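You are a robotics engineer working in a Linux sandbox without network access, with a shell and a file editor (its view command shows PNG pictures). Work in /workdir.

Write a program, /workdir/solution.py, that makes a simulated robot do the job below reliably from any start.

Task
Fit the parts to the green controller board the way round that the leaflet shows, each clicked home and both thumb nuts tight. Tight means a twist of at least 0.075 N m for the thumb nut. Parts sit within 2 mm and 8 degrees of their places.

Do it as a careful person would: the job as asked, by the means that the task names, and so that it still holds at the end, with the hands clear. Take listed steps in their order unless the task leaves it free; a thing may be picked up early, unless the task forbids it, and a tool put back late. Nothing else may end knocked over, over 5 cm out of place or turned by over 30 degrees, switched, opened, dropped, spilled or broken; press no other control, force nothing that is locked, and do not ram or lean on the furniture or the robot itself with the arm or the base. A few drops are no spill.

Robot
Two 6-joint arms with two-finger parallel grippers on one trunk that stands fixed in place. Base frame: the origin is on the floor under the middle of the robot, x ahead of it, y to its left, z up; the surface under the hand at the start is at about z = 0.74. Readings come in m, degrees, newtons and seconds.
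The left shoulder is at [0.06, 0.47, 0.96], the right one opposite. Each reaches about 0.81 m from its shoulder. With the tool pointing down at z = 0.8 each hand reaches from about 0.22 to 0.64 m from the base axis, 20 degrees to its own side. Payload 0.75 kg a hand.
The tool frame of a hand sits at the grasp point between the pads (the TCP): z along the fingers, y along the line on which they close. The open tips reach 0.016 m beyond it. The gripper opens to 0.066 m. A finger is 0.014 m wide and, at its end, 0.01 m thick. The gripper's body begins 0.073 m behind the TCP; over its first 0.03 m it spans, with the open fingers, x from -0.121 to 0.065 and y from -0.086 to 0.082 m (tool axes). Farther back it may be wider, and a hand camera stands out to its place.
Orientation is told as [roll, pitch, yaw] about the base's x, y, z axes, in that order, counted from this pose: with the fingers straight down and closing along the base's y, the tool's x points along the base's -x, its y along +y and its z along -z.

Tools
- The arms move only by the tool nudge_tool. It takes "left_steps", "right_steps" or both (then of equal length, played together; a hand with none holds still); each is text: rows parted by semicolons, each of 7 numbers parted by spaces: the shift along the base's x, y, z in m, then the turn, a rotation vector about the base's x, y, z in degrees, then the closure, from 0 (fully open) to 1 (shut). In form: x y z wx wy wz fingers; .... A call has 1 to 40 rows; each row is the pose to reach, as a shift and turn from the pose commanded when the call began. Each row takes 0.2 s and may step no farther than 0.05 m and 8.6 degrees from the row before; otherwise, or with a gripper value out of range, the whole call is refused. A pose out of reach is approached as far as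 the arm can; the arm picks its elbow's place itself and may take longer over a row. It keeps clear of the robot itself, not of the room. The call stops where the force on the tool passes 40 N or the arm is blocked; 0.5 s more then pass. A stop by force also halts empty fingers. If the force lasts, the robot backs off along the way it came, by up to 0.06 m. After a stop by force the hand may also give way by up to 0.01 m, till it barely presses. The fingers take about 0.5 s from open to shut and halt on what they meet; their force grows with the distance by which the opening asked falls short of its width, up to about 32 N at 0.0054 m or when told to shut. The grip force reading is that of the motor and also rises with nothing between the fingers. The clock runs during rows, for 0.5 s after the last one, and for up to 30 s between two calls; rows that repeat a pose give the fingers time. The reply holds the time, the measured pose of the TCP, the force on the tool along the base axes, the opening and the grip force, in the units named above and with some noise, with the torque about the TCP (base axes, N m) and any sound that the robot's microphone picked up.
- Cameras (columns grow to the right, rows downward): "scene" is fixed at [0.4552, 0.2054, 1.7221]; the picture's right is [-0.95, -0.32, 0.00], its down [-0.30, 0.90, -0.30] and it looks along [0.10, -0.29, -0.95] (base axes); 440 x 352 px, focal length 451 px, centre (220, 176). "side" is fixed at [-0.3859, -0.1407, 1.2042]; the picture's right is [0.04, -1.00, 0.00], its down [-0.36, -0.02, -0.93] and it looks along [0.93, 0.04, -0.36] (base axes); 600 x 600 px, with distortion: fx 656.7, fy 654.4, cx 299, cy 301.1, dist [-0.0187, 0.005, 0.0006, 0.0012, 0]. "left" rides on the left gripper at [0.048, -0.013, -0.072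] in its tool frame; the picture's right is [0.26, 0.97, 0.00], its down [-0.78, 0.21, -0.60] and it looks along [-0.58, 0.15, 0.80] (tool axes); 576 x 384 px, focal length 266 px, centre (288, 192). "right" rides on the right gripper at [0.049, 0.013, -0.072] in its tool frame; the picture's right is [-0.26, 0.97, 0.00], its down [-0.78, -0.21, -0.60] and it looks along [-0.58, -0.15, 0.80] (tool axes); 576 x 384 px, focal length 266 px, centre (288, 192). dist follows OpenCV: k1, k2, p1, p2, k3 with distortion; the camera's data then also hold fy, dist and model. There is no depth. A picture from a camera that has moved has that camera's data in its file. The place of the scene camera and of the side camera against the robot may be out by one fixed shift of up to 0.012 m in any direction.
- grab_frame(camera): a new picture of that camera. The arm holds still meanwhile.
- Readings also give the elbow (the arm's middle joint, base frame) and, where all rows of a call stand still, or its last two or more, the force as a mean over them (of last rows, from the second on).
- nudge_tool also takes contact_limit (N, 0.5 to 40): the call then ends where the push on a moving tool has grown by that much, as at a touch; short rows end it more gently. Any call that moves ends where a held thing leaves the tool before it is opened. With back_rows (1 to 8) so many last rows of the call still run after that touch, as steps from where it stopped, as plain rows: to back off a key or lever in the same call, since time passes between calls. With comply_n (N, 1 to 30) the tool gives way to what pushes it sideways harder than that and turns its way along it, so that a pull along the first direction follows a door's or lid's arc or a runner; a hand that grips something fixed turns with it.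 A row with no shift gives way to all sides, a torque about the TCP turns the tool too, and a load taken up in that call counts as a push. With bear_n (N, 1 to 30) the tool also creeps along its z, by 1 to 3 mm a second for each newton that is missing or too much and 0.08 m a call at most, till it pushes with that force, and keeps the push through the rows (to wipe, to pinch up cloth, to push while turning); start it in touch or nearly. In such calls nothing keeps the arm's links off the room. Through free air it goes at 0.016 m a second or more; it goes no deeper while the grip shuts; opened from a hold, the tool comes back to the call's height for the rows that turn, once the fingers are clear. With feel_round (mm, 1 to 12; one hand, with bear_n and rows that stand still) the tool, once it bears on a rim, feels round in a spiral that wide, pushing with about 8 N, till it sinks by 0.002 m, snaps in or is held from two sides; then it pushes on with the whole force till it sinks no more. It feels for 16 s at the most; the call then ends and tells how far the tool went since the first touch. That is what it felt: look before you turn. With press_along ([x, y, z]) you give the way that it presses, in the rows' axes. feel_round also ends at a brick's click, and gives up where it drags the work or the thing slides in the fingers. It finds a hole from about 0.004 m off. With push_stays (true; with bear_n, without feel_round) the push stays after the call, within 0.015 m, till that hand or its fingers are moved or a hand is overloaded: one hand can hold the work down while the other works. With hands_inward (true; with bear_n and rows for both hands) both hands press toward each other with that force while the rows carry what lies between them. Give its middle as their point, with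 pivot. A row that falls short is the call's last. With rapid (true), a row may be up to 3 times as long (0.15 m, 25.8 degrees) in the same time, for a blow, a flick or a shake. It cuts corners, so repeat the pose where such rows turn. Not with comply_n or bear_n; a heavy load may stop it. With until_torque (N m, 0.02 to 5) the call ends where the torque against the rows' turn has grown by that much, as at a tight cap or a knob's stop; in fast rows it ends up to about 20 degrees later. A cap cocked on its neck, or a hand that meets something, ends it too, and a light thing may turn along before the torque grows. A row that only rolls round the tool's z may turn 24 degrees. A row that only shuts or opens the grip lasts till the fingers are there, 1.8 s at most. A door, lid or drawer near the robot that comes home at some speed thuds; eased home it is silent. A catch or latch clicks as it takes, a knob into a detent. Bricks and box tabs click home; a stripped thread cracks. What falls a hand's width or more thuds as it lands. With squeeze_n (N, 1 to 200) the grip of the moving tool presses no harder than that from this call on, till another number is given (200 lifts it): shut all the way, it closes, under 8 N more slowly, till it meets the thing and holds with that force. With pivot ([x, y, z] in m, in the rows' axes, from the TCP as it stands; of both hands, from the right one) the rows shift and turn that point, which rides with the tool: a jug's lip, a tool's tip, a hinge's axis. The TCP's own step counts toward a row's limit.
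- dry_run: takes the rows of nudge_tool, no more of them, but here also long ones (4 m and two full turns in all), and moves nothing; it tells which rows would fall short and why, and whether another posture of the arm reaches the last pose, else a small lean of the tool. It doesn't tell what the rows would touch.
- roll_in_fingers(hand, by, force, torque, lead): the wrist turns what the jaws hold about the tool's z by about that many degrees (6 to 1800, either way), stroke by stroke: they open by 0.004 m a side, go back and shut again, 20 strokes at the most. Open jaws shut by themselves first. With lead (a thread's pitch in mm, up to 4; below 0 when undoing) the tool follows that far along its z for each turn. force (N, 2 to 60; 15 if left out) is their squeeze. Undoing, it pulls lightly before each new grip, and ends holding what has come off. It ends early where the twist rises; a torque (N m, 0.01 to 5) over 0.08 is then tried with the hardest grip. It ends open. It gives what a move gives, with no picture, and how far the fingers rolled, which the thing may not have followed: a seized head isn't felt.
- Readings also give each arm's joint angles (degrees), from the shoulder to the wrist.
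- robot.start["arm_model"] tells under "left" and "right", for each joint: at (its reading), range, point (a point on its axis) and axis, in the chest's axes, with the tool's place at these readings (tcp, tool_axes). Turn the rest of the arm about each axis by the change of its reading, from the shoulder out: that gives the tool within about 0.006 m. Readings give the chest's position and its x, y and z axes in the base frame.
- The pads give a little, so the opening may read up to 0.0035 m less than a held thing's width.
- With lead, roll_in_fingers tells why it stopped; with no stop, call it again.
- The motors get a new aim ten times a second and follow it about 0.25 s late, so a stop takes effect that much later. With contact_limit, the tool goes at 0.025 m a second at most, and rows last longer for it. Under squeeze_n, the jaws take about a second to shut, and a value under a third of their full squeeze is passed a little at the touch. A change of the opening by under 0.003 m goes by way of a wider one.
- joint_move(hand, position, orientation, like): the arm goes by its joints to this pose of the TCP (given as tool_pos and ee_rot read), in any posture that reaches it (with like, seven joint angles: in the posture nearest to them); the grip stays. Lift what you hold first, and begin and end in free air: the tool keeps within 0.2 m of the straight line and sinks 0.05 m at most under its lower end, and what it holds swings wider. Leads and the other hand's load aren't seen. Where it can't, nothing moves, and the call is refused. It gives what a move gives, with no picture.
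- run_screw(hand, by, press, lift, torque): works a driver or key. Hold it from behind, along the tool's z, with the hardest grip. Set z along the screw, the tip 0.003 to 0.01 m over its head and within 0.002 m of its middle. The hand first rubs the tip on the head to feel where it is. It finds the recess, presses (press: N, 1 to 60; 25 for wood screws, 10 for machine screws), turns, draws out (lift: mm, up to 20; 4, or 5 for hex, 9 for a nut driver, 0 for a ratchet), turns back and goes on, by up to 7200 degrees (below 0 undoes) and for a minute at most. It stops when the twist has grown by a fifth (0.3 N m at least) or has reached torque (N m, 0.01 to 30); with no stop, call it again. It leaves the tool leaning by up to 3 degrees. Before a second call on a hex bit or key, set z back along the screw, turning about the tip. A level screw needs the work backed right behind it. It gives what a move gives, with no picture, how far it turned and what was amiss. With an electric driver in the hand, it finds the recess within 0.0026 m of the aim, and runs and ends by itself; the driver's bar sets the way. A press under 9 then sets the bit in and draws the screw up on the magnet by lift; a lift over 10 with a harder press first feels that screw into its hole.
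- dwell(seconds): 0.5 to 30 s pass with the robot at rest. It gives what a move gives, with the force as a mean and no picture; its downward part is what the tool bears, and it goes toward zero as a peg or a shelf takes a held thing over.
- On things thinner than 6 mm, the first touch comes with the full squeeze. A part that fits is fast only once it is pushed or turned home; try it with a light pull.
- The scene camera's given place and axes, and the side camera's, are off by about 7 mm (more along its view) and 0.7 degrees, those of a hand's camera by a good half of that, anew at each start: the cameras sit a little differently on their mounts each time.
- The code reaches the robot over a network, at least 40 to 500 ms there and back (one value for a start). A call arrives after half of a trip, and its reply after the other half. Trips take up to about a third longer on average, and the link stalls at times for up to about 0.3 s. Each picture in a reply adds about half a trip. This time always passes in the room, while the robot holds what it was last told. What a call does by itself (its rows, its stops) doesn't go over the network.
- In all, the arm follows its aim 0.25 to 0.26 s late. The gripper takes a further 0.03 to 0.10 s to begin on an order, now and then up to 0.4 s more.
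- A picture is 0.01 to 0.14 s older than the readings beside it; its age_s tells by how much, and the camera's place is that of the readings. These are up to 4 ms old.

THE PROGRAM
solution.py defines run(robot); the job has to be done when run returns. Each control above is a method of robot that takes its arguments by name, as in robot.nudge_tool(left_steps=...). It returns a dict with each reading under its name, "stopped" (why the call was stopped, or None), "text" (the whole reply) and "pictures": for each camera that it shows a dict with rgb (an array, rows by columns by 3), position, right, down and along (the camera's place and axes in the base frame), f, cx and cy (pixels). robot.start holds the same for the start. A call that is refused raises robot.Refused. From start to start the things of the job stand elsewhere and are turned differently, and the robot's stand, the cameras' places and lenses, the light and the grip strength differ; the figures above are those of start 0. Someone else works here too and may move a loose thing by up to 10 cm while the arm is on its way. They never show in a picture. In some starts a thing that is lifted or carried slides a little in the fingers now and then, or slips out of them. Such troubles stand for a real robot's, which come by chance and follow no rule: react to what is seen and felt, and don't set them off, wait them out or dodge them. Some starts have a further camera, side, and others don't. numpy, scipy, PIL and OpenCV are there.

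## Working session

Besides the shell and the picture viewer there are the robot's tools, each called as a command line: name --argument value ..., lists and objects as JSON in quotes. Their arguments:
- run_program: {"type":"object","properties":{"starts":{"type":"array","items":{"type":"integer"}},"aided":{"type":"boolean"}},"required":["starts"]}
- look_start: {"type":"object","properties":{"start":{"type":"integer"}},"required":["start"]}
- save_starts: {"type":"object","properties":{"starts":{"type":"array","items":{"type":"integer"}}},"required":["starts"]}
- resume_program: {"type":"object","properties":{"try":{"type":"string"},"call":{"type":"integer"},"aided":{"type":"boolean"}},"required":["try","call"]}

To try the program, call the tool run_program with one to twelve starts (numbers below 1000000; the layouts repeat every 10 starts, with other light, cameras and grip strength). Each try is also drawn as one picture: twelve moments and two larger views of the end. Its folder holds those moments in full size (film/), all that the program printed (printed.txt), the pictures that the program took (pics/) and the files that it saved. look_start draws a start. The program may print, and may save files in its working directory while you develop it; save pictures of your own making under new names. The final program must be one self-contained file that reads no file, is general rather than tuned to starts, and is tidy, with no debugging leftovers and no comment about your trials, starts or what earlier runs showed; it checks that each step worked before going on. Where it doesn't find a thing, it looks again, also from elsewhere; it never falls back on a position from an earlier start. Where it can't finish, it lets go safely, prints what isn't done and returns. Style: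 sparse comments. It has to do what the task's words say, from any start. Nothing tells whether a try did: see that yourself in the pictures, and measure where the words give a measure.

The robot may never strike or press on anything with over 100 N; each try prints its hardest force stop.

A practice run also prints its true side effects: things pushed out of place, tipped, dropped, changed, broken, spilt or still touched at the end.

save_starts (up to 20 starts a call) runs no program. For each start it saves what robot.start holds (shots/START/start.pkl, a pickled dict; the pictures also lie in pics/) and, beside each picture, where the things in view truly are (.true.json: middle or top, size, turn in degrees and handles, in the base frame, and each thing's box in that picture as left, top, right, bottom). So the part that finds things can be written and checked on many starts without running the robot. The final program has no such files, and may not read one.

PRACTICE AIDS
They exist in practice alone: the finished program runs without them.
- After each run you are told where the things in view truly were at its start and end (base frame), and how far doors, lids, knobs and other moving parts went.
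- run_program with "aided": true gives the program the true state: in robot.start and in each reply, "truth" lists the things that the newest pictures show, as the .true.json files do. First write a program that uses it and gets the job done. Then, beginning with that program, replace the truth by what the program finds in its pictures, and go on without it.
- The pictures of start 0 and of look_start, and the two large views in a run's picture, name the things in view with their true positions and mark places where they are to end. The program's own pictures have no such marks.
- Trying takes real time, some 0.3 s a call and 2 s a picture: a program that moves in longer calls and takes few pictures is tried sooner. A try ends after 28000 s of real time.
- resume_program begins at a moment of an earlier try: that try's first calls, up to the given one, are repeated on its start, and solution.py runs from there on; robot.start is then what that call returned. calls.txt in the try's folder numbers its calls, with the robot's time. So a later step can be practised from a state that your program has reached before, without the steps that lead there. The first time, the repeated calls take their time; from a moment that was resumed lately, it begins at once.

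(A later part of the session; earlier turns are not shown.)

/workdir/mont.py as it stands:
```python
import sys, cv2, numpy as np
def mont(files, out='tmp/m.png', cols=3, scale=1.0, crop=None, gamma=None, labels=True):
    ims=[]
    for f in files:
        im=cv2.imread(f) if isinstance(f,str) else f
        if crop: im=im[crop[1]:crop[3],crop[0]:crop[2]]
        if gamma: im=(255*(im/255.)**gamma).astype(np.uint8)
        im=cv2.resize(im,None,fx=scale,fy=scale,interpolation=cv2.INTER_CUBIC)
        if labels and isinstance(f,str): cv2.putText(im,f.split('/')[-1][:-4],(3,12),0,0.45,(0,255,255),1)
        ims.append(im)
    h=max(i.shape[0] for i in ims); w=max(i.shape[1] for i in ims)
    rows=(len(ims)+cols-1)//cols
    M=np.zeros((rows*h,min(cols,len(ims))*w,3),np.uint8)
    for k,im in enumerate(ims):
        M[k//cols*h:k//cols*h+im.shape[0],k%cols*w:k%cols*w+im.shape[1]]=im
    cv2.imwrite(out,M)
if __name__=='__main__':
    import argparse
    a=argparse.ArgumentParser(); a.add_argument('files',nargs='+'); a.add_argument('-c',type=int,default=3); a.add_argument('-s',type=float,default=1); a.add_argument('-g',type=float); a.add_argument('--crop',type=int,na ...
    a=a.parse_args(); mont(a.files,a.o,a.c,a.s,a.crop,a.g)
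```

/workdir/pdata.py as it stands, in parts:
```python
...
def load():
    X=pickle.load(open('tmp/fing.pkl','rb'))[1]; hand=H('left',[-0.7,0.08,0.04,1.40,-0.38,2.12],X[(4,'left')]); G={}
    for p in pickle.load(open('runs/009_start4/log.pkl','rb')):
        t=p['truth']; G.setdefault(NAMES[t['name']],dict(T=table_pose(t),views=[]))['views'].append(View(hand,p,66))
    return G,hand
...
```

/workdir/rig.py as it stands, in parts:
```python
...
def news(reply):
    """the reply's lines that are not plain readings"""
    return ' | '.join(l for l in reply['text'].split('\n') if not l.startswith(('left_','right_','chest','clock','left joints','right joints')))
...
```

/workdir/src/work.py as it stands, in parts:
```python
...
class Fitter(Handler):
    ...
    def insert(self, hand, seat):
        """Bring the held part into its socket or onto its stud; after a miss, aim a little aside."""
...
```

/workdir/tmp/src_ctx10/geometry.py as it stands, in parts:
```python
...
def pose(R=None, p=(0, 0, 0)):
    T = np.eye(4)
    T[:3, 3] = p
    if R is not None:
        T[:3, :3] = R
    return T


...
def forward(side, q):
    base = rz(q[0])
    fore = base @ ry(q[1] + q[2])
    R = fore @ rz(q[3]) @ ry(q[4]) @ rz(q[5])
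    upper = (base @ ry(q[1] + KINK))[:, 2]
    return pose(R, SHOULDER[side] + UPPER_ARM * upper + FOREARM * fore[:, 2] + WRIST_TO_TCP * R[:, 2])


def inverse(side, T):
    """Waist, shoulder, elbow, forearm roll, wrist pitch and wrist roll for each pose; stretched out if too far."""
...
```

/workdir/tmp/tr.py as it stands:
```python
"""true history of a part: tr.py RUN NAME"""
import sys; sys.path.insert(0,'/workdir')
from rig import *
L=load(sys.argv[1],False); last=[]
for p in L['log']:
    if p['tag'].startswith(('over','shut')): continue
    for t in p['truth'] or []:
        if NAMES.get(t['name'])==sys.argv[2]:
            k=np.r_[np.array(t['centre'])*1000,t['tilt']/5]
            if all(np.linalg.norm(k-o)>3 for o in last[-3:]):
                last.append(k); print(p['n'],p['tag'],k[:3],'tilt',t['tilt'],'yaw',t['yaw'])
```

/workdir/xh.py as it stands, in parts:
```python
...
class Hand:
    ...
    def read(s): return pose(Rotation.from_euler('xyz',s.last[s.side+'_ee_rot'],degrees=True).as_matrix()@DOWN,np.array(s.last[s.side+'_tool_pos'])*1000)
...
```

```bash
cd /workdir && cat > tmp/cl.py <<'E'
"""cl.py RUN A B: calls with true-frame tool position"""
import sys; sys.path.insert(0,'/workdir')
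from vis import *
L=load(sys.argv[1],False); a,b=int(sys.argv[2]),int(sys.argv[3])
for c in L['calls']:
    if a<=c['n']<=b and c['name']!='dry_run':
        r=c['reply']; side=c['args'].get('hand') or [k for k in c['args'] if k.endswith('steps')][0][:-6]
        turn=Rotation.from_euler('xyz',r[side+'_ee_rot'],degrees=True).as_matrix(); q=inverse(side,pose(turn@DOWN,np.array(r[side+'_tool_pos'])*1000))
        T=forward(side,q+c['offsets'][side]); rows=c['args'].get(side+'_steps','').split(';')
        print(c['n'],c['tag'][:9],c['name'][:5],len(rows),T[:3,3].round(1),'q',q.round(1),'F',r[side+'_force'],'w',r[side+'_gripper_width'],news(r)[:70])
E
python tmp/cl.py 034_start106 568 580; python tmp/cl.py 034_start116 613 630; python tmp/cl.py 034_start116 728 742
```

```text
568 shut nut nudge 7 [408.1 -26.4 842.3] q [51.3 48.5 55.5  1.5 73.6 -8.6] F [-1.1, -2.5, -7.4] w 0.0158 
569 carry nudge 9 [ 564.6 -174.9  840.9] q [30.2 54.8 43.7  0.4 79.2  5.3] F [8.3, 6.3, 2.7] w 0.0158 
571 over nut nudge 4 [ 563.2 -176.2  822.8] q [30.1 55.2 46.3  0.4 76.1  5.6] F [-6.6, -4.0, 2.0] w 0.0158 
572 over nut nudge 3 [ 563.9 -174.4  821.1] q [30.1 55.4 46.2  0.8 75.7  5.5] F [2.3, 1.7, 4.2] w 0.0158 
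573 over nut nudge 3 [ 564.1 -174.3  812. ] q [30.1 55.9 47.1  0.7 74.1  5.6] F [5.6, 3.5, 4.2] w 0.0158 
574 over nut nudge 3 [ 562.  -174.8  802.5] q [30.2 56.4 48.   0.8 73.2  5.5] F [-17.6, -11.3, 1.7] w 0.0158 
575 over nut nudge 3 [ 562.7 -174.8  831.4] q [30.2 55.  45.1  0.6 77.8  5.6] F [-20.6, -11.6, -0.9] w 0.0 stopped in row 3 (right hand): the held thing left the tool; the comma
576 over nut joint 1 [ 561.6 -175.5  826. ] q [30.2 55.4 45.3  0.7 77.7  5.5] F [-7.7, -3.6, 1.9] w 0.0 
577 free nudge 3 [ 561.4 -175.6  825.6] q [30.2 55.5 45.2  0.6 77.8  5.6] F [0.6, 0.3, 3.2] w 0.0 
578 free nudge 3 [ 560.3 -176.7  841.8] q [30.2 54.9 43.2  0.6 81.   5.6] F [-2.2, -1.6, -8.1] w 0.0 
579 free nudge 3 [ 562.8 -176.   846.5] q [30.2 54.3 43.4  0.4 80.4  5.5] F [16.0, 9.3, -3.3] w 0.0656 
580 free nudge 13 [ 610.9 -132.   843.2] q [31.1 64.5 25.3  1.3 75.8 88.6] F [-21.9, -13.9, 0.4] w 0.0656 
613 shut nut nudge 7 [391.  -45.2 843. ] q [51.6 41.9 67.6  1.5 67.3 -8.9] F [-1.9, -1.7, -8.1] w 0.0159 
614 carry nudge 9 [ 562.6 -176.3  841.8] q [30.2 52.9 47.1  0.3 76.8  4.9] F [-23.6, -13.0, 0.3] w 0.0159 
616 over nut nudge 4 [ 563.5 -175.9  824.6] q [30.2 54.2 47.8  0.3 74.7  5.2] F [7.2, 3.0, 4.1] w 0.0159 
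617 over nut nudge 3 [ 565.3 -173.7  821.8] q [30.2 54.4 48.1  0.6 73.4  5.2] F [3.9, 2.1, 4.2] w 0.0159 
618 over nut nudge 3 [ 564.8 -173.2  812.8] q [30.2 55.1 48.4  0.9 72.6  5.2] F [5.2, 3.1, 4.3] w 0.0159 
619 over nut nudge 3 [ 562.8 -174.7  804.3] q [30.1 55.4 49.5  0.9 71.6  5.1] F [-17.7, -11.0, 1.4] w 0.0159 
620 over nut nudge 4 [ 563.4 -175.6  832.5] q [30.1 53.7 47.2  0.5 75.8  5.2] F [-2.6, -1.0, -7.1] w 0.0159 
621 over nut nudge 5 [ 564.3 -175.6  827.5] q [30.1 54.1 47.6  0.5 74.9  5.2] F [6.4, 3.7, 4.3] w 0.0159 
622 over nut nudge 3 [ 564.  -173.7  819.7] q [30.1 54.8 47.8  1.  74.   5. ] F [1.4, 1.1, 4.5] w 0.0159 
623 over nut nudge 3 [ 564.6 -173.7  810.5] q [30.  55.5 48.2  1.1 72.7  4.9] F [3.0, 3.5, 3.8] w 0.0159 
624 over nut nudge 3 [ 563.2 -174.5  803.2] q [30.  55.8 48.9  1.2 72.   4.9] F [-4.7, -1.3, 5.0] w 0.0159 
625 over nut nudge 4 [ 563.8 -175.4  831.4] q [30.1 53.9 47.   0.5 75.8  5. ] F [-12.8, -7.7, 1.5] w 0.0 stopped in row 4 (right hand): the held thing left the tool; the comma
626 over nut joint 1 [ 562.4 -176.   826.5] q [30.2 54.4 47.   0.5 75.9  5. ] F [-1.2, -0.6, 3.1] w 0.0 
627 free nudge 3 [ 562.3 -176.1  826.1] q [30.2 54.4 47.1  0.5 75.8  5. ] F [-1.5, 0.0, 2.4] w 0.0 
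628 free nudge 3 [ 561.4 -177.6  842.1] q [30.1 53.8 45.3  0.3 79.   5.1] F [-2.7, -1.9, -7.2] w 0.0 
629 free nudge 3 [ 563.3 -177.   847.3] q [30.1 53.2 45.3  0.3 78.7  5.1] F [7.8, 4.2, -3.5] w 0.0654 
630 free nudge 14 [ 607.5 -127.6  845. ] q [31.6 63.4 27.   1.3 74.9 89. ] F [-15.5, -9.3, 1.4] w 0.0654 
728 tighten nudge 3 [ 560.8 -175.1  798.8] q [  30.3   59.5   42.5    0.7   78.4 -150. ] F [-19.8, -11.3, 0.1] w 0.0158 
729 tighten nudge 7 [ 561.4 -175.   798.7] q [30.3 59.4 42.6  0.6 78.1 -0.5] F [-13.4, -7.9, -0.5] w 0.0158 
730 tighten nudge 7 [ 561.  -175.5  798.5] q [ 30.2  59.5  42.4   0.6  78.4 149.3] F [-7.3, -4.7, -0.9] w 0.0158 
731 tighten nudge 3 [ 560.8 -175.7  799.7] q [ 30.3  59.5  42.2   0.5  78.8 149.8] F [-9.3, -5.8, -0.1] w 0.0247 
732 tighten nudge 7 [ 560.5 -175.8  796.8] q [30.2 59.5 42.8  0.6 78.1  0.9] F [6.5, 3.6, -0.1] w 0.0247 
733 tighten nudge 7 [ 559.7 -174.3  798. ] q [  30.4   59.6   42.4    0.7   78.6 -149.3] F [0.4, 1.2, 0.2] w 0.0247 
734 tighten nudge 3 [ 560.5 -175.2  797.7] q [  30.3   59.6   42.4    0.6   78.4 -150. ] F [15.8, 9.4, 4.7] w 0.0159 
735 tighten nudge 7 [ 561.8 -174.9  798.1] q [30.3 59.5 42.6  0.5 77.9 -0.6] F [-9.6, -6.0, 0.3] w 0.0159 
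736 tighten nudge 7 [ 561.3 -175.8  797.6] q [ 30.2  59.8  42.1   0.7  78.6 149.3] F [17.0, 9.6, 3.1] w 0.0159 
737 tighten nudge 3 [ 560.8 -176.   795.6] q [ 30.2  59.7  42.7   0.6  78.1 149.7] F [14.5, 8.1, 0.1] w 0.0249 
738 tighten nudge 7 [ 541.3 -165.5  796.1] q [31.7 59.5 43.   1.9 81.   2.9] F [-19.2, -2.1, 12.4] w 0.0231 
739 tighten nudge 7 [ 538.7 -164.6  796.3] q [31.8 59.5 43.1  2.1 81.4 -1.8] F [8.0, 6.5, 3.8] w 0.0259 stops so far: 1, the hardest at 47 N | stopped in row 2 (right hand): 
740 tighten joint 1 [ 539.2 -165.7  796.5] q [31.8 59.5 43.   1.9 81.6 -1.6] F [3.0, 1.6, 8.8] w 0.0227 stops so far: 1, the hardest at 47 N
741 free nudge 5 [ 537.3 -165.6  841.8] q [31.9 56.5 40.1  1.8 87.8 -1.8] F [-2.8, -1.7, -7.3] w 0.0255 stops so far: 1, the hardest at 47 N
742 left nut nudge 11 [ 566.7 -194.5  843.3] q [28.2 54.9 42.8  1.  82.4 57.8] F [27.3, 13.4, -1.3] w 0.0255 stops so far: 1, the hardest at 47 N
```

```bash
cd /workdir && python tmp/cl.py 034_start116 1128 1152 | cut -c1-170; python tmp/tr.py 034_start116 "narrow terminal"; awk '$1>=900 && $1<=1080' runs/034_start109/notes.txt | cut -c1-120 | grep -vE "sight|down|hand"; python tmp/tr.py 034_start109 knob;  python sh2.py 034_start116 n1129 n1152 n1156 -r -c 3 -s 0.9
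```

```text
1128 carry nudge 1 [ 567.5 -101.3  845.4] q [ 34.6  51.6  50.7   4.8  59.7 168.1] F [11.2, 7.7, -1.8] w 0.0139 stops so far: 1, the hardest at 47 N
1130 over narr nudge 4 [ 566.7 -102.4  812.6] q [ 34.6  54.2  52.    4.8  56.5 167.8] F [-15.4, -9.9, 2.8] w 0.0139 stops so far: 1, the hardest at 47 N
1131 over narr nudge 3 [ 568.1 -101.2  810.2] q [ 34.6  54.3  52.5   5.1  55.2 167.6] F [0.2, 0.4, 2.7] w 0.0139 stops so far: 1, the hardest at 47 N
1132 over narr nudge 3 [ 569.  -100.4  808.6] q [ 34.6  54.4  52.7   5.1  54.4 167.6] F [2.2, 2.4, 4.1] w 0.0139 stops so far: 1, the hardest at 47 N
1133 over narr nudge 3 [ 568.  -100.3  798.7] q [ 34.6  55.2  53.    5.4  53.6 167.3] F [2.9, 2.1, 3.8] w 0.0139 stops so far: 1, the hardest at 47 N
1134 over narr nudge 4 [ 566.6 -101.7  821.1] q [ 34.6  53.4  51.9   5.1  57.1 168.1] F [-3.2, -1.3, -7.5] w 0.0139 stops so far: 1, the hardest at 47 N
1135 over narr nudge 5 [ 567.4 -102.1  817. ] q [ 34.6  53.7  52.3   4.9  56.2 168.2] F [4.4, 2.8, 4.2] w 0.0139 stops so far: 1, the hardest at 47 N
1136 over narr nudge 3 [ 568.4 -100.8  811.6] q [ 34.6  54.1  52.6   5.   55.  168.2] F [5.5, 2.6, 4.0] w 0.0139 stops so far: 1, the hardest at 47 N
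1137 over narr nudge 3 [ 567.5 -100.4  803. ] q [ 34.6  54.8  52.9   5.4  54.1 168. ] F [4.8, 3.8, 4.4] w 0.0139 stops so far: 1, the hardest at 47 N
1138 over narr nudge 3 [ 567.7 -100.4  796.8] q [ 34.6  55.4  53.    5.4  53.5 167.9] F [3.8, 2.5, 4.9] w 0.0139 stops so far: 1, the hardest at 47 N
1139 push narr nudge 3 [ 567.3 -100.7  792.8] q [ 34.6  55.6  53.3   5.5  52.9 167.8] F [3.7, 2.5, 4.3] w 0.0139 stops so far: 1, the hardest at 47 N
1140 push narr nudge 3 [ 567.6 -101.2  787.8] q [ 34.5  56.2  53.3   5.5  52.5 167.7] F [-1.3, -0.7, 6.3] w 0.0139 stops so far: 1, the hardest at 47 N
1141 push narr nudge 3 [ 567.9 -101.6  786.8] q [ 34.5  56.2  53.3   5.3  52.4 167.8] F [-7.3, -4.4, 7.9] w 0.0139 stops so far: 1, the hardest at 47 N
1142 push narr nudge 3 [ 567.8 -101.7  786.7] q [ 34.5  56.2  53.4   5.3  52.3 167.8] F [-0.2, 0.9, 12.0] w 0.0139 stops so far: 1, the hardest at 47 N
1143 push narr nudge 3 [ 567.9 -101.7  786.7] q [ 34.5  56.2  53.4   5.3  52.4 167.6] F [3.8, 2.8, 16.4] w 0.0139 stops so far: 1, the hardest at 47 N
1144 push narr nudge 3 [ 567.6 -101.9  786.6] q [ 34.5  56.3  53.2   5.3  52.6 167.7] F [-4.3, -3.5, 17.2] w 0.0139 stops so far: 1, the hardest at 47 N
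1145 push narr nudge 3 [ 567.7 -102.   786.4] q [ 34.5  56.3  53.4   5.3  52.4 167.6] F [10.3, 7.9, 23.0] w 0.0139 stops so far: 1, the hardest at 47 N
1146 push narr nudge 3 [ 567.4 -101.9  786.8] q [ 34.5  56.2  53.3   5.3  52.6 167.7] F [8.9, 5.7, 1.7] w 0.0139 stops so far: 1, the hardest at 47 N
1147 push narr nudge 3 [ 567.1 -101.6  787. ] q [ 34.5  56.2  53.4   5.5  52.5 167.6] F [-0.7, -0.7, 0.2] w 0.0221 stops so far: 1, the hardest at 47 N
1148 push narr nudge 4 [ 566.6 -102.6  813.7] q [ 34.5  54.1  52.    5.1  56.7 168.1] F [-3.4, -1.5, -6.7] w 0.0221 stops so far: 1, the hardest at 47 N
1149 free nudge 3 [ 565.3 -102.4  840.4] q [ 34.5  52.2  50.3   5.3  60.6 168.4] F [-1.8, -0.8, -6.6] w 0.0221 stops so far: 1, the hardest at 47 N
1150 left narr nudge 6 [551.1 -91.8 842.2] q [ 37.3  53.   48.    0.7  64.6 151.3] F [-20.0, -15.4, -1.2] w 0.0221 stops so far: 1, the hardest at 47 N
1151 left narr nudge 5 [551.4 -91.7 822.1] q [ 37.4  54.1  49.9   0.6  61.3 151.3] F [5.3, 2.3, 4.1] w 0.0221 stops so far: 1, the hardest at 47 N
6  [462.  35. 751.] tilt 0 yaw 157.0
1103 inspect narrow terminal [426. -12. 751.] tilt 0 yaw 160.0
1152 left narrow terminal [572. -97. 774.] tilt 0 yaw -135.0
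902   over [-0.0 0.1 1.0] (0, 0)
903     in [0.1 -0.1 8.0] 6.50
904     0 [-0.1 -0.2 4.5] 10 False
905     5 [0.2 -0.2 3.1] 13 False
906     5 [0.4 -0.1 -1.0] 12 True
909 STEP 13 knob
913 inspect knob 25 0.47 [0.2 0.3 -0.3] 0.00 [355.8 -307.2 748.5]
913 plan knob right True 0.76 -0.00 [355.8 -307.2 748.5]
927   width -1.30 0.42 40
931   board 44 [0.3 0.2 0.2 0.1 -0.0 0.1]
935   over [0.5 -0.8 0.5] (0, 0)
936     in [0.2 -1.1 9.8] 6.50
937     0 [0.2 -0.9 0.7] 6.70 False
938     5 [0.0 -0.3 -0.1] 10 False
939     5 [0.1 -0.2 -0.2] 15 False
940     5 [0.1 -0.3 -0.3] 16 False
941     5 [0.1 -0.3 -0.4] 22 False
948   placed 0.16 0.70 [-0.1 -0.2]
955   press 0.15 [0.5 0.1 -0.1]
957     0 [0.9 -0.5 0.4] 4.20 False
958     5 [0.5 -0.6 -0.4] 7.90 False
959     5 [0.5 -0.6 -0.5] 14 False
960     5 [0.6 -0.5 -0.6] 18 False
961     5 [0.5 -0.5 -0.6] 20 False
962     5 [0.8 -0.6 -0.6] 23 False
963     5 [0.9 -0.6 -0.7] 27 False
967   placed 0.17 0.70 [-0.1 -0.2]
974   press 0.15 [0.6 -0.4 1.3]
976     0 [-0.2 -0.3 1.1] 5.40 False
977     5 [0.9 -0.6 -0.4] 7.90 False
978     5 [1.0 -0.5 -0.5] 16 False
979     5 [1.1 -0.7 -0.5] 14 False
980     5 [1.3 -0.6 -0.5] 20 False
981     5 [1.5 -0.6 -0.5] 23 False
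982     5 [1.6 -0.6 -0.6] 26 False
986   placed 0.16 0.67 [0.0 -0.4]
993   press 0.15 [0.9 -0.4 0.1]
995     0 [1.5 0.8 -0.3] 7.70 False
996     5 [1.6 0.8 -0.3] 9.70 False
997     5 [1.8 0.8 -0.4] 17 False
998     5 [1.8 0.9 -0.4] 20 False
999     5 [1.8 0.9 -0.5] 23 False
1000     5 [1.8 1.0 -0.5] 27 False
1004   placed 0.14 0.64 [-0.1 -0.2]
1004 ASTRAY
1016 inspect knob 26 0.54 [-0.2 0.2 -24.9] 0.00 [462.3 -213.7 778.2]
1016 plan knob right False 7.91 -0.00 [462.3 -213.7 778.2]
1030   width -2.10 30 0.00
1054 inspect knob 22 0.44 [0.1 -0.4 -60.0] 0.00 [344.3 -64.1 748.5]
1054 plan knob right True 0.66 -6.00 [344.3 -64.1 748.5]
1065   width -1.40 0.22 60
1069   board 38 [0.1 0.1 -0.2 0.1 -0.1 0.1]
1073   over [0.7 -0.1 1.4] (0, 0)
1074     in [0.5 -0.3 9.8] 5.80
1075     0 [0.2 -0.5 0.1] 3.50 True
1080 END 1743 111
6  [ 352. -306.  748.] tilt 0 yaw 166.0
948 left knob [ 459. -212.  778.] tilt 0 yaw 150.0
1046 inspect knob [341. -63. 748.] tilt 0 yaw -149.0
```

View /workdir/tmp/m.png

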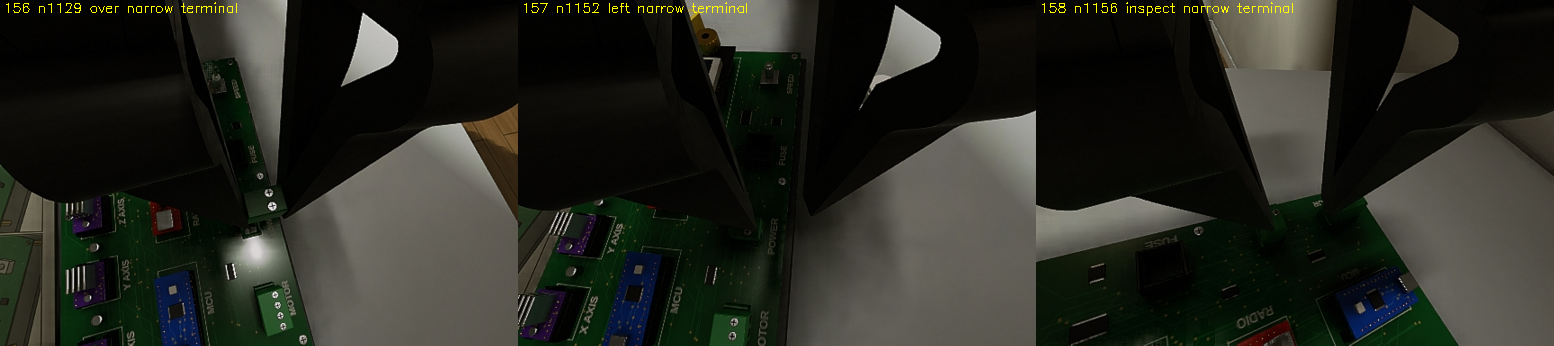

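```bash
cd /workdir && python tmp/cl.py 034_start109 1028 1036 | cut -c1-190;  python tmp/cl.py 034_start109 934 945 | cut -c1-170; python - <<'E'
import sys,glob,collections; sys.path.insert(0,'/workdir')
from rig import *
C=collections.Counter()
for d in sorted(glob.glob('runs/03[234]*')):
    L=load(d.split('/')[-1],False)
    for c in L['calls']:
        for l in c['reply']['text'].split('\n'):
            if l.startswith('heard'): C[(c['tag'].split()[0] if c['tag'] else '',l[:60])]+=1
for k,v in C.most_common(): print(v,k)
# presses
for f in sorted(glob.glob('runs/03[234]*/notes.txt')):
    ls=open(f).read().split('\n'); step=None
    for i,l in enumerate(ls):
        w=l.split()
        if len(w)>3 and w[1]=='STEP': step=' '.join(w[3:])
        if len(w)>2 and w[1]=='placed' and step!='nut':
            nxt=[]
            for m in ls[i+2:]:
                if m.split()[1] not in('0','5'): break
                nxt.append(m)
            print(f.split('/')[1][4:],step,'| before',' '.join(ls[i-1].split()[2:]),'| placed',w[2],w[3],'| press',len(nxt),' '.join(nxt[-1].split()[2:]) if nxt else '')
E
```

```text
1028 down knob nudge 3 [ 464.5 -214.5  787.4] q [31.8 38.1 86.7  1.8 55.8 33.2] F [1.3, 0.8, 4.4] w 0.035 
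1030 shut knob nudge 3 [ 464.4 -214.   787.3] q [31.9 38.1 86.7  1.7 55.7 33.7] F [3.0, 1.8, 7.0] w 0.0199 
1032 shut knob nudge 5 [ 465.9 -213.6  842.8] q [31.9 32.8 84.2  1.5 63.5 33.7] F [-1.0, -0.4, -7.0] w 0.0199 heard: pop
1033 carry nudge 11 [344.8 -62.8 845.9] q [54.8 35.7 78.3  1.3 66.7 -3.5] F [-8.9, -13.0, -0.3] w 0.0199 
1035 over knob nudge 4 [345.  -61.7 783.2] q [54.8 42.  80.   1.3 59.  -4.1] F [-1.7, -1.3, 3.9] w 0.0199 
1036 over knob nudge 3 [345.1 -61.7 771.9] q [54.8 43.2 80.2  1.4 57.6 -4. ] F [1.0, 0.5, 4.5] w 0.0199 
934 over knob nudge 3 [ 464.7 -212.8  808.9] q [32.  35.9 85.9  1.9 58.8  8.1] F [2.7, 1.4, 5.1] w 0.0207 
935 over knob nudge 3 [ 464.5 -211.9  802.6] q [32.1 36.7 85.9  1.8 58.   8.3] F [2.5, 0.9, 4.4] w 0.0207 
936 push knob nudge 3 [ 464.  -212.1  799.4] q [32.1 36.8 86.4  1.8 57.2  8.3] F [2.6, 1.5, 6.5] w 0.0207 
937 push knob nudge 3 [ 464.2 -212.3  790.3] q [32.1 37.8 86.6  1.8 56.   8.2] F [3.2, -0.1, 6.7] w 0.0207 
938 push knob nudge 3 [ 464.7 -212.6  789.5] q [32.1 37.9 86.6  1.6 55.8  8.2] F [-4.5, -3.7, 10.1] w 0.0202 
939 push knob nudge 3 [ 464.7 -212.7  789.4] q [32.1 37.8 86.7  1.6 55.7  8.1] F [4.1, 1.7, 14.7] w 0.0202 
940 push knob nudge 3 [ 464.6 -212.6  789.3] q [32.1 37.8 86.8  1.5 55.5  8.2] F [11.5, 5.4, 16.4] w 0.0202 
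941 push knob nudge 3 [ 464.6 -212.6  789.2] q [32.1 37.7 87.   1.5 55.2  8.2] F [11.0, 5.5, 22.4] w 0.0202 
942 push knob nudge 3 [ 464.6 -212.6  789.3] q [32.1 37.7 87.1  1.6 55.2  8.1] F [8.6, 6.0, 4.3] w 0.0202 
943 push knob nudge 3 [ 464.6 -212.8  788.6] q [32.1 37.7 87.2  1.6 54.9  8.1] F [7.8, 4.1, 0.4] w 0.0285 
944 push knob nudge 4 [ 462.  -212.6  818.6] q [32.2 34.3 86.8  1.8 58.9  7.7] F [0.7, -0.2, -7.3] w 0.0285 
945 free nudge 3 [ 461.2 -212.9  842.3] q [32.2 31.9 86.   1.7 62.1  7.8] F [-1.2, -1.3, -7.5] w 0.0285 
373 ('push', 'heard: snap')
33 ('press', 'heard: snap')
1 ('carry', 'heard: thud')
1 ('shut', 'heard: pop')
start80 processor | before [-0.1 0.5 0.6] 24 False | placed 0.95 0.62 | press 4 [-0.1 0.5 -1.7] 13 True
start81 processor | before [-0.2 0.4 0.7] 22 False | placed 1.06 0.69 | press 2 [0.7 0.8 -1.5] 9.30 True
start82 radio | before [0.5 0.1 1.1] 18 False | placed 0.85 0.63 | press 3 [1.4 -0.1 -1.4] 11 True
start83 relay | before [-0.4 1.0 2.7] 20 False | placed 0.97 0.69 | press 0 
start84 processor | before [-1.4 0.1 0.6] 22 False | placed 1.17 0.73 | press 4 [-0.0 0.0 -1.3] 13 True
start86 processor | before [-0.2 0.4 1.2] 22 False | placed 1.19 0.79 | press 2 [0.4 0.7 -1.2] 9.20 True
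start86 radio | before [-0.3 0.7 1.1] 22 False | placed 0.59 0.67 | press 3 [0.5 -0.0 -0.3] 11 True
start87 processor | before [0.3 -0.3 2.3] 20 False | placed 0.85 0.60 | press 3 [-0.8 -0.3 0.1] 12 True
start88 narrow terminal | before [-0.0 0.0 0.7] 18 False | placed 0.93 0.68 | press 1 [-0.1 -0.1 0.9] 7.40 True
start89 processor | before [0.1 0.6 1.1] 22 False | placed 0.82 0.68 | press 3 [-0.5 -0.7 -2.2] 9.50 True
start89 radio | before [0.5 0.3 1.1] 20 False | placed 0.95 0.70 | press 2 [1.0 0.2 1.1] 10 True
start89 wide terminal | before [0.7 0.7 0.2] 21 False | placed 0.60 0.64 | press 1 [-0.0 0.5 0.3] 5.70 True
start103 radio | before [0.3 0.6 1.8] 19 False | placed 0.90 0.64 | press 3 [-0.5 0.0 -1.1] 9.80 True
start113 radio | before [0.3 -0.5 1.3] 18 False | placed 0.88 0.64 | press 2 [-0.2 -0.5 -0.2] 8.80 True
start91 processor | before [0.1 0.1 1.6] 19 False | placed 1.05 0.69 | press 3 [-0.0 0.1 -1.6] 14 True
start94 processor | before [-0.5 -0.4 1.1] 20 False | placed 1.19 0.75 | press 2 [1.3 0.7 0.2] 10 True
start94 radio | before [0.1 -0.2 1.7] 22 False | placed 0.54 0.56 | press 2 [0.1 0.3 3.0] 11 True
start95 processor | before [-0.7 -0.8 1.6] 22 False | placed 1.09 0.70 | press 3 [-0.1 0.0 -0.1] 10 True
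start95 radio | before [-0.9 -0.5 1.5] 20 False | placed 0.95 0.77 | press 3 [-0.1 -0.3 -0.1] 10 True
start97 processor | before [0.0 0.4 1.6] 22 False | placed 0.68 0.59 | press 3 [-0.4 -0.6 0.4] 12 True
start98 radio | before [0.3 0.2 2.1] 21 False | placed 0.93 0.69 | press 2 [1.0 -0.7 -0.4] 9.40 True
start99 processor | before [-0.5 0.4 1.0] 18 False | placed 0.75 0.59 | press 6 [1.5 -0.7 -2.5] 18 True
start99 radio | before [0.1 0.1 2.7] 19 False | placed 0.90 0.63 | press 3 [0.3 -0.2 -0.3] 13 True
start100 processor | before [-0.5 0.5 0.8] 20 False | placed 0.98 0.63 | press 2 [0.3 0.0 -2.1] 10 True
start102 radio | before [-0.4 0.4 1.6] 20 False | placed 0.97 0.70 | press 1 [-0.9 -0.0 1.7] 7.30 True
start102 fuse | before [0.0 0.9 1.7] 20 False | placed 1.19 0.83 | press 2 [-0.7 0.5 1.7] 11 True
start104 processor | before [0.5 -0.2 2.5] 18 False | placed 1.07 0.70 | press 4 [-0.1 -0.3 -0.7] 12 True
start106 radio | before [0.0 0.8 1.8] 23 False | placed 0.65 0.66 | press 3 [-0.5 0.1 0.0] 11 True
start106 wide terminal | before [-0.6 0.3 1.6] 19 False | placed 0.84 0.69 | press 2 [-0.2 0.6 0.2] 7.30 True
start106 narrow terminal | before [0.2 1.0 0.1] 22 False | placed 0.61 0.52 | press 2 [-0.7 0.3 -0.3] 13 True
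start109 processor | before [-0.7 -0.3 3.3] 20 False | placed 0.99 0.63 | press 5 [0.5 0.0 -2.5] 16 True
start109 radio | before [-0.4 -0.1 2.4] 24 False | placed 0.91 0.64 | press 2 [-0.5 -0.1 -0.1] 8.90 True
start109 knob | before [0.1 -0.3 -0.4] 22 False | placed 0.16 0.70 | press 7 [0.9 -0.6 -0.7] 27 False
start109 knob | before [0.9 -0.6 -0.7] 27 False | placed 0.17 0.70 | press 7 [1.6 -0.6 -0.6] 26 False
start109 knob | before [1.6 -0.6 -0.6] 26 False | placed 0.16 0.67 | press 6 [1.8 1.0 -0.5] 27 False
start109 knob | before [1.8 1.0 -0.5] 27 False | placed 0.14 0.64 | press 0 
start116 radio | before [0.1 0.9 1.0] 23 False | placed 0.61 0.67 | press 3 [0.1 0.4 -1.4] 10 True
start116 wide terminal | before [-0.5 1.5 1.0] 20 False | placed 0.94 0.72 | press 0 
start116 narrow terminal | before [0.6 1.0 -0.7] 23 False | placed 0.46 0.12 | press 0 
```

```bash
cd /workdir; ls; wc -l src/*.py
```

```text
__pycache__
bmap.py
bmap2.py
bmap3.py
bmap4.py
bmap5.py
build.py
calib.py
carve.py
crops.py
dev.py
fing.py
fing2.py
mont.py
pdata.py
pics
plot.py
pshow.py
rig.py
runs
sh2.py
shots
show.py
solution.py
src
start0
tmp
vis.py
xh.py
  219 src/board.py
  121 src/geometry.py
  199 src/hand.py
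  164 src/match.py
  205 src/plan.py
  193 src/scene.py
  101 src/shapes.py
  270 src/survey.py
   87 src/view.py
  465 src/work.py
 2024 total
```

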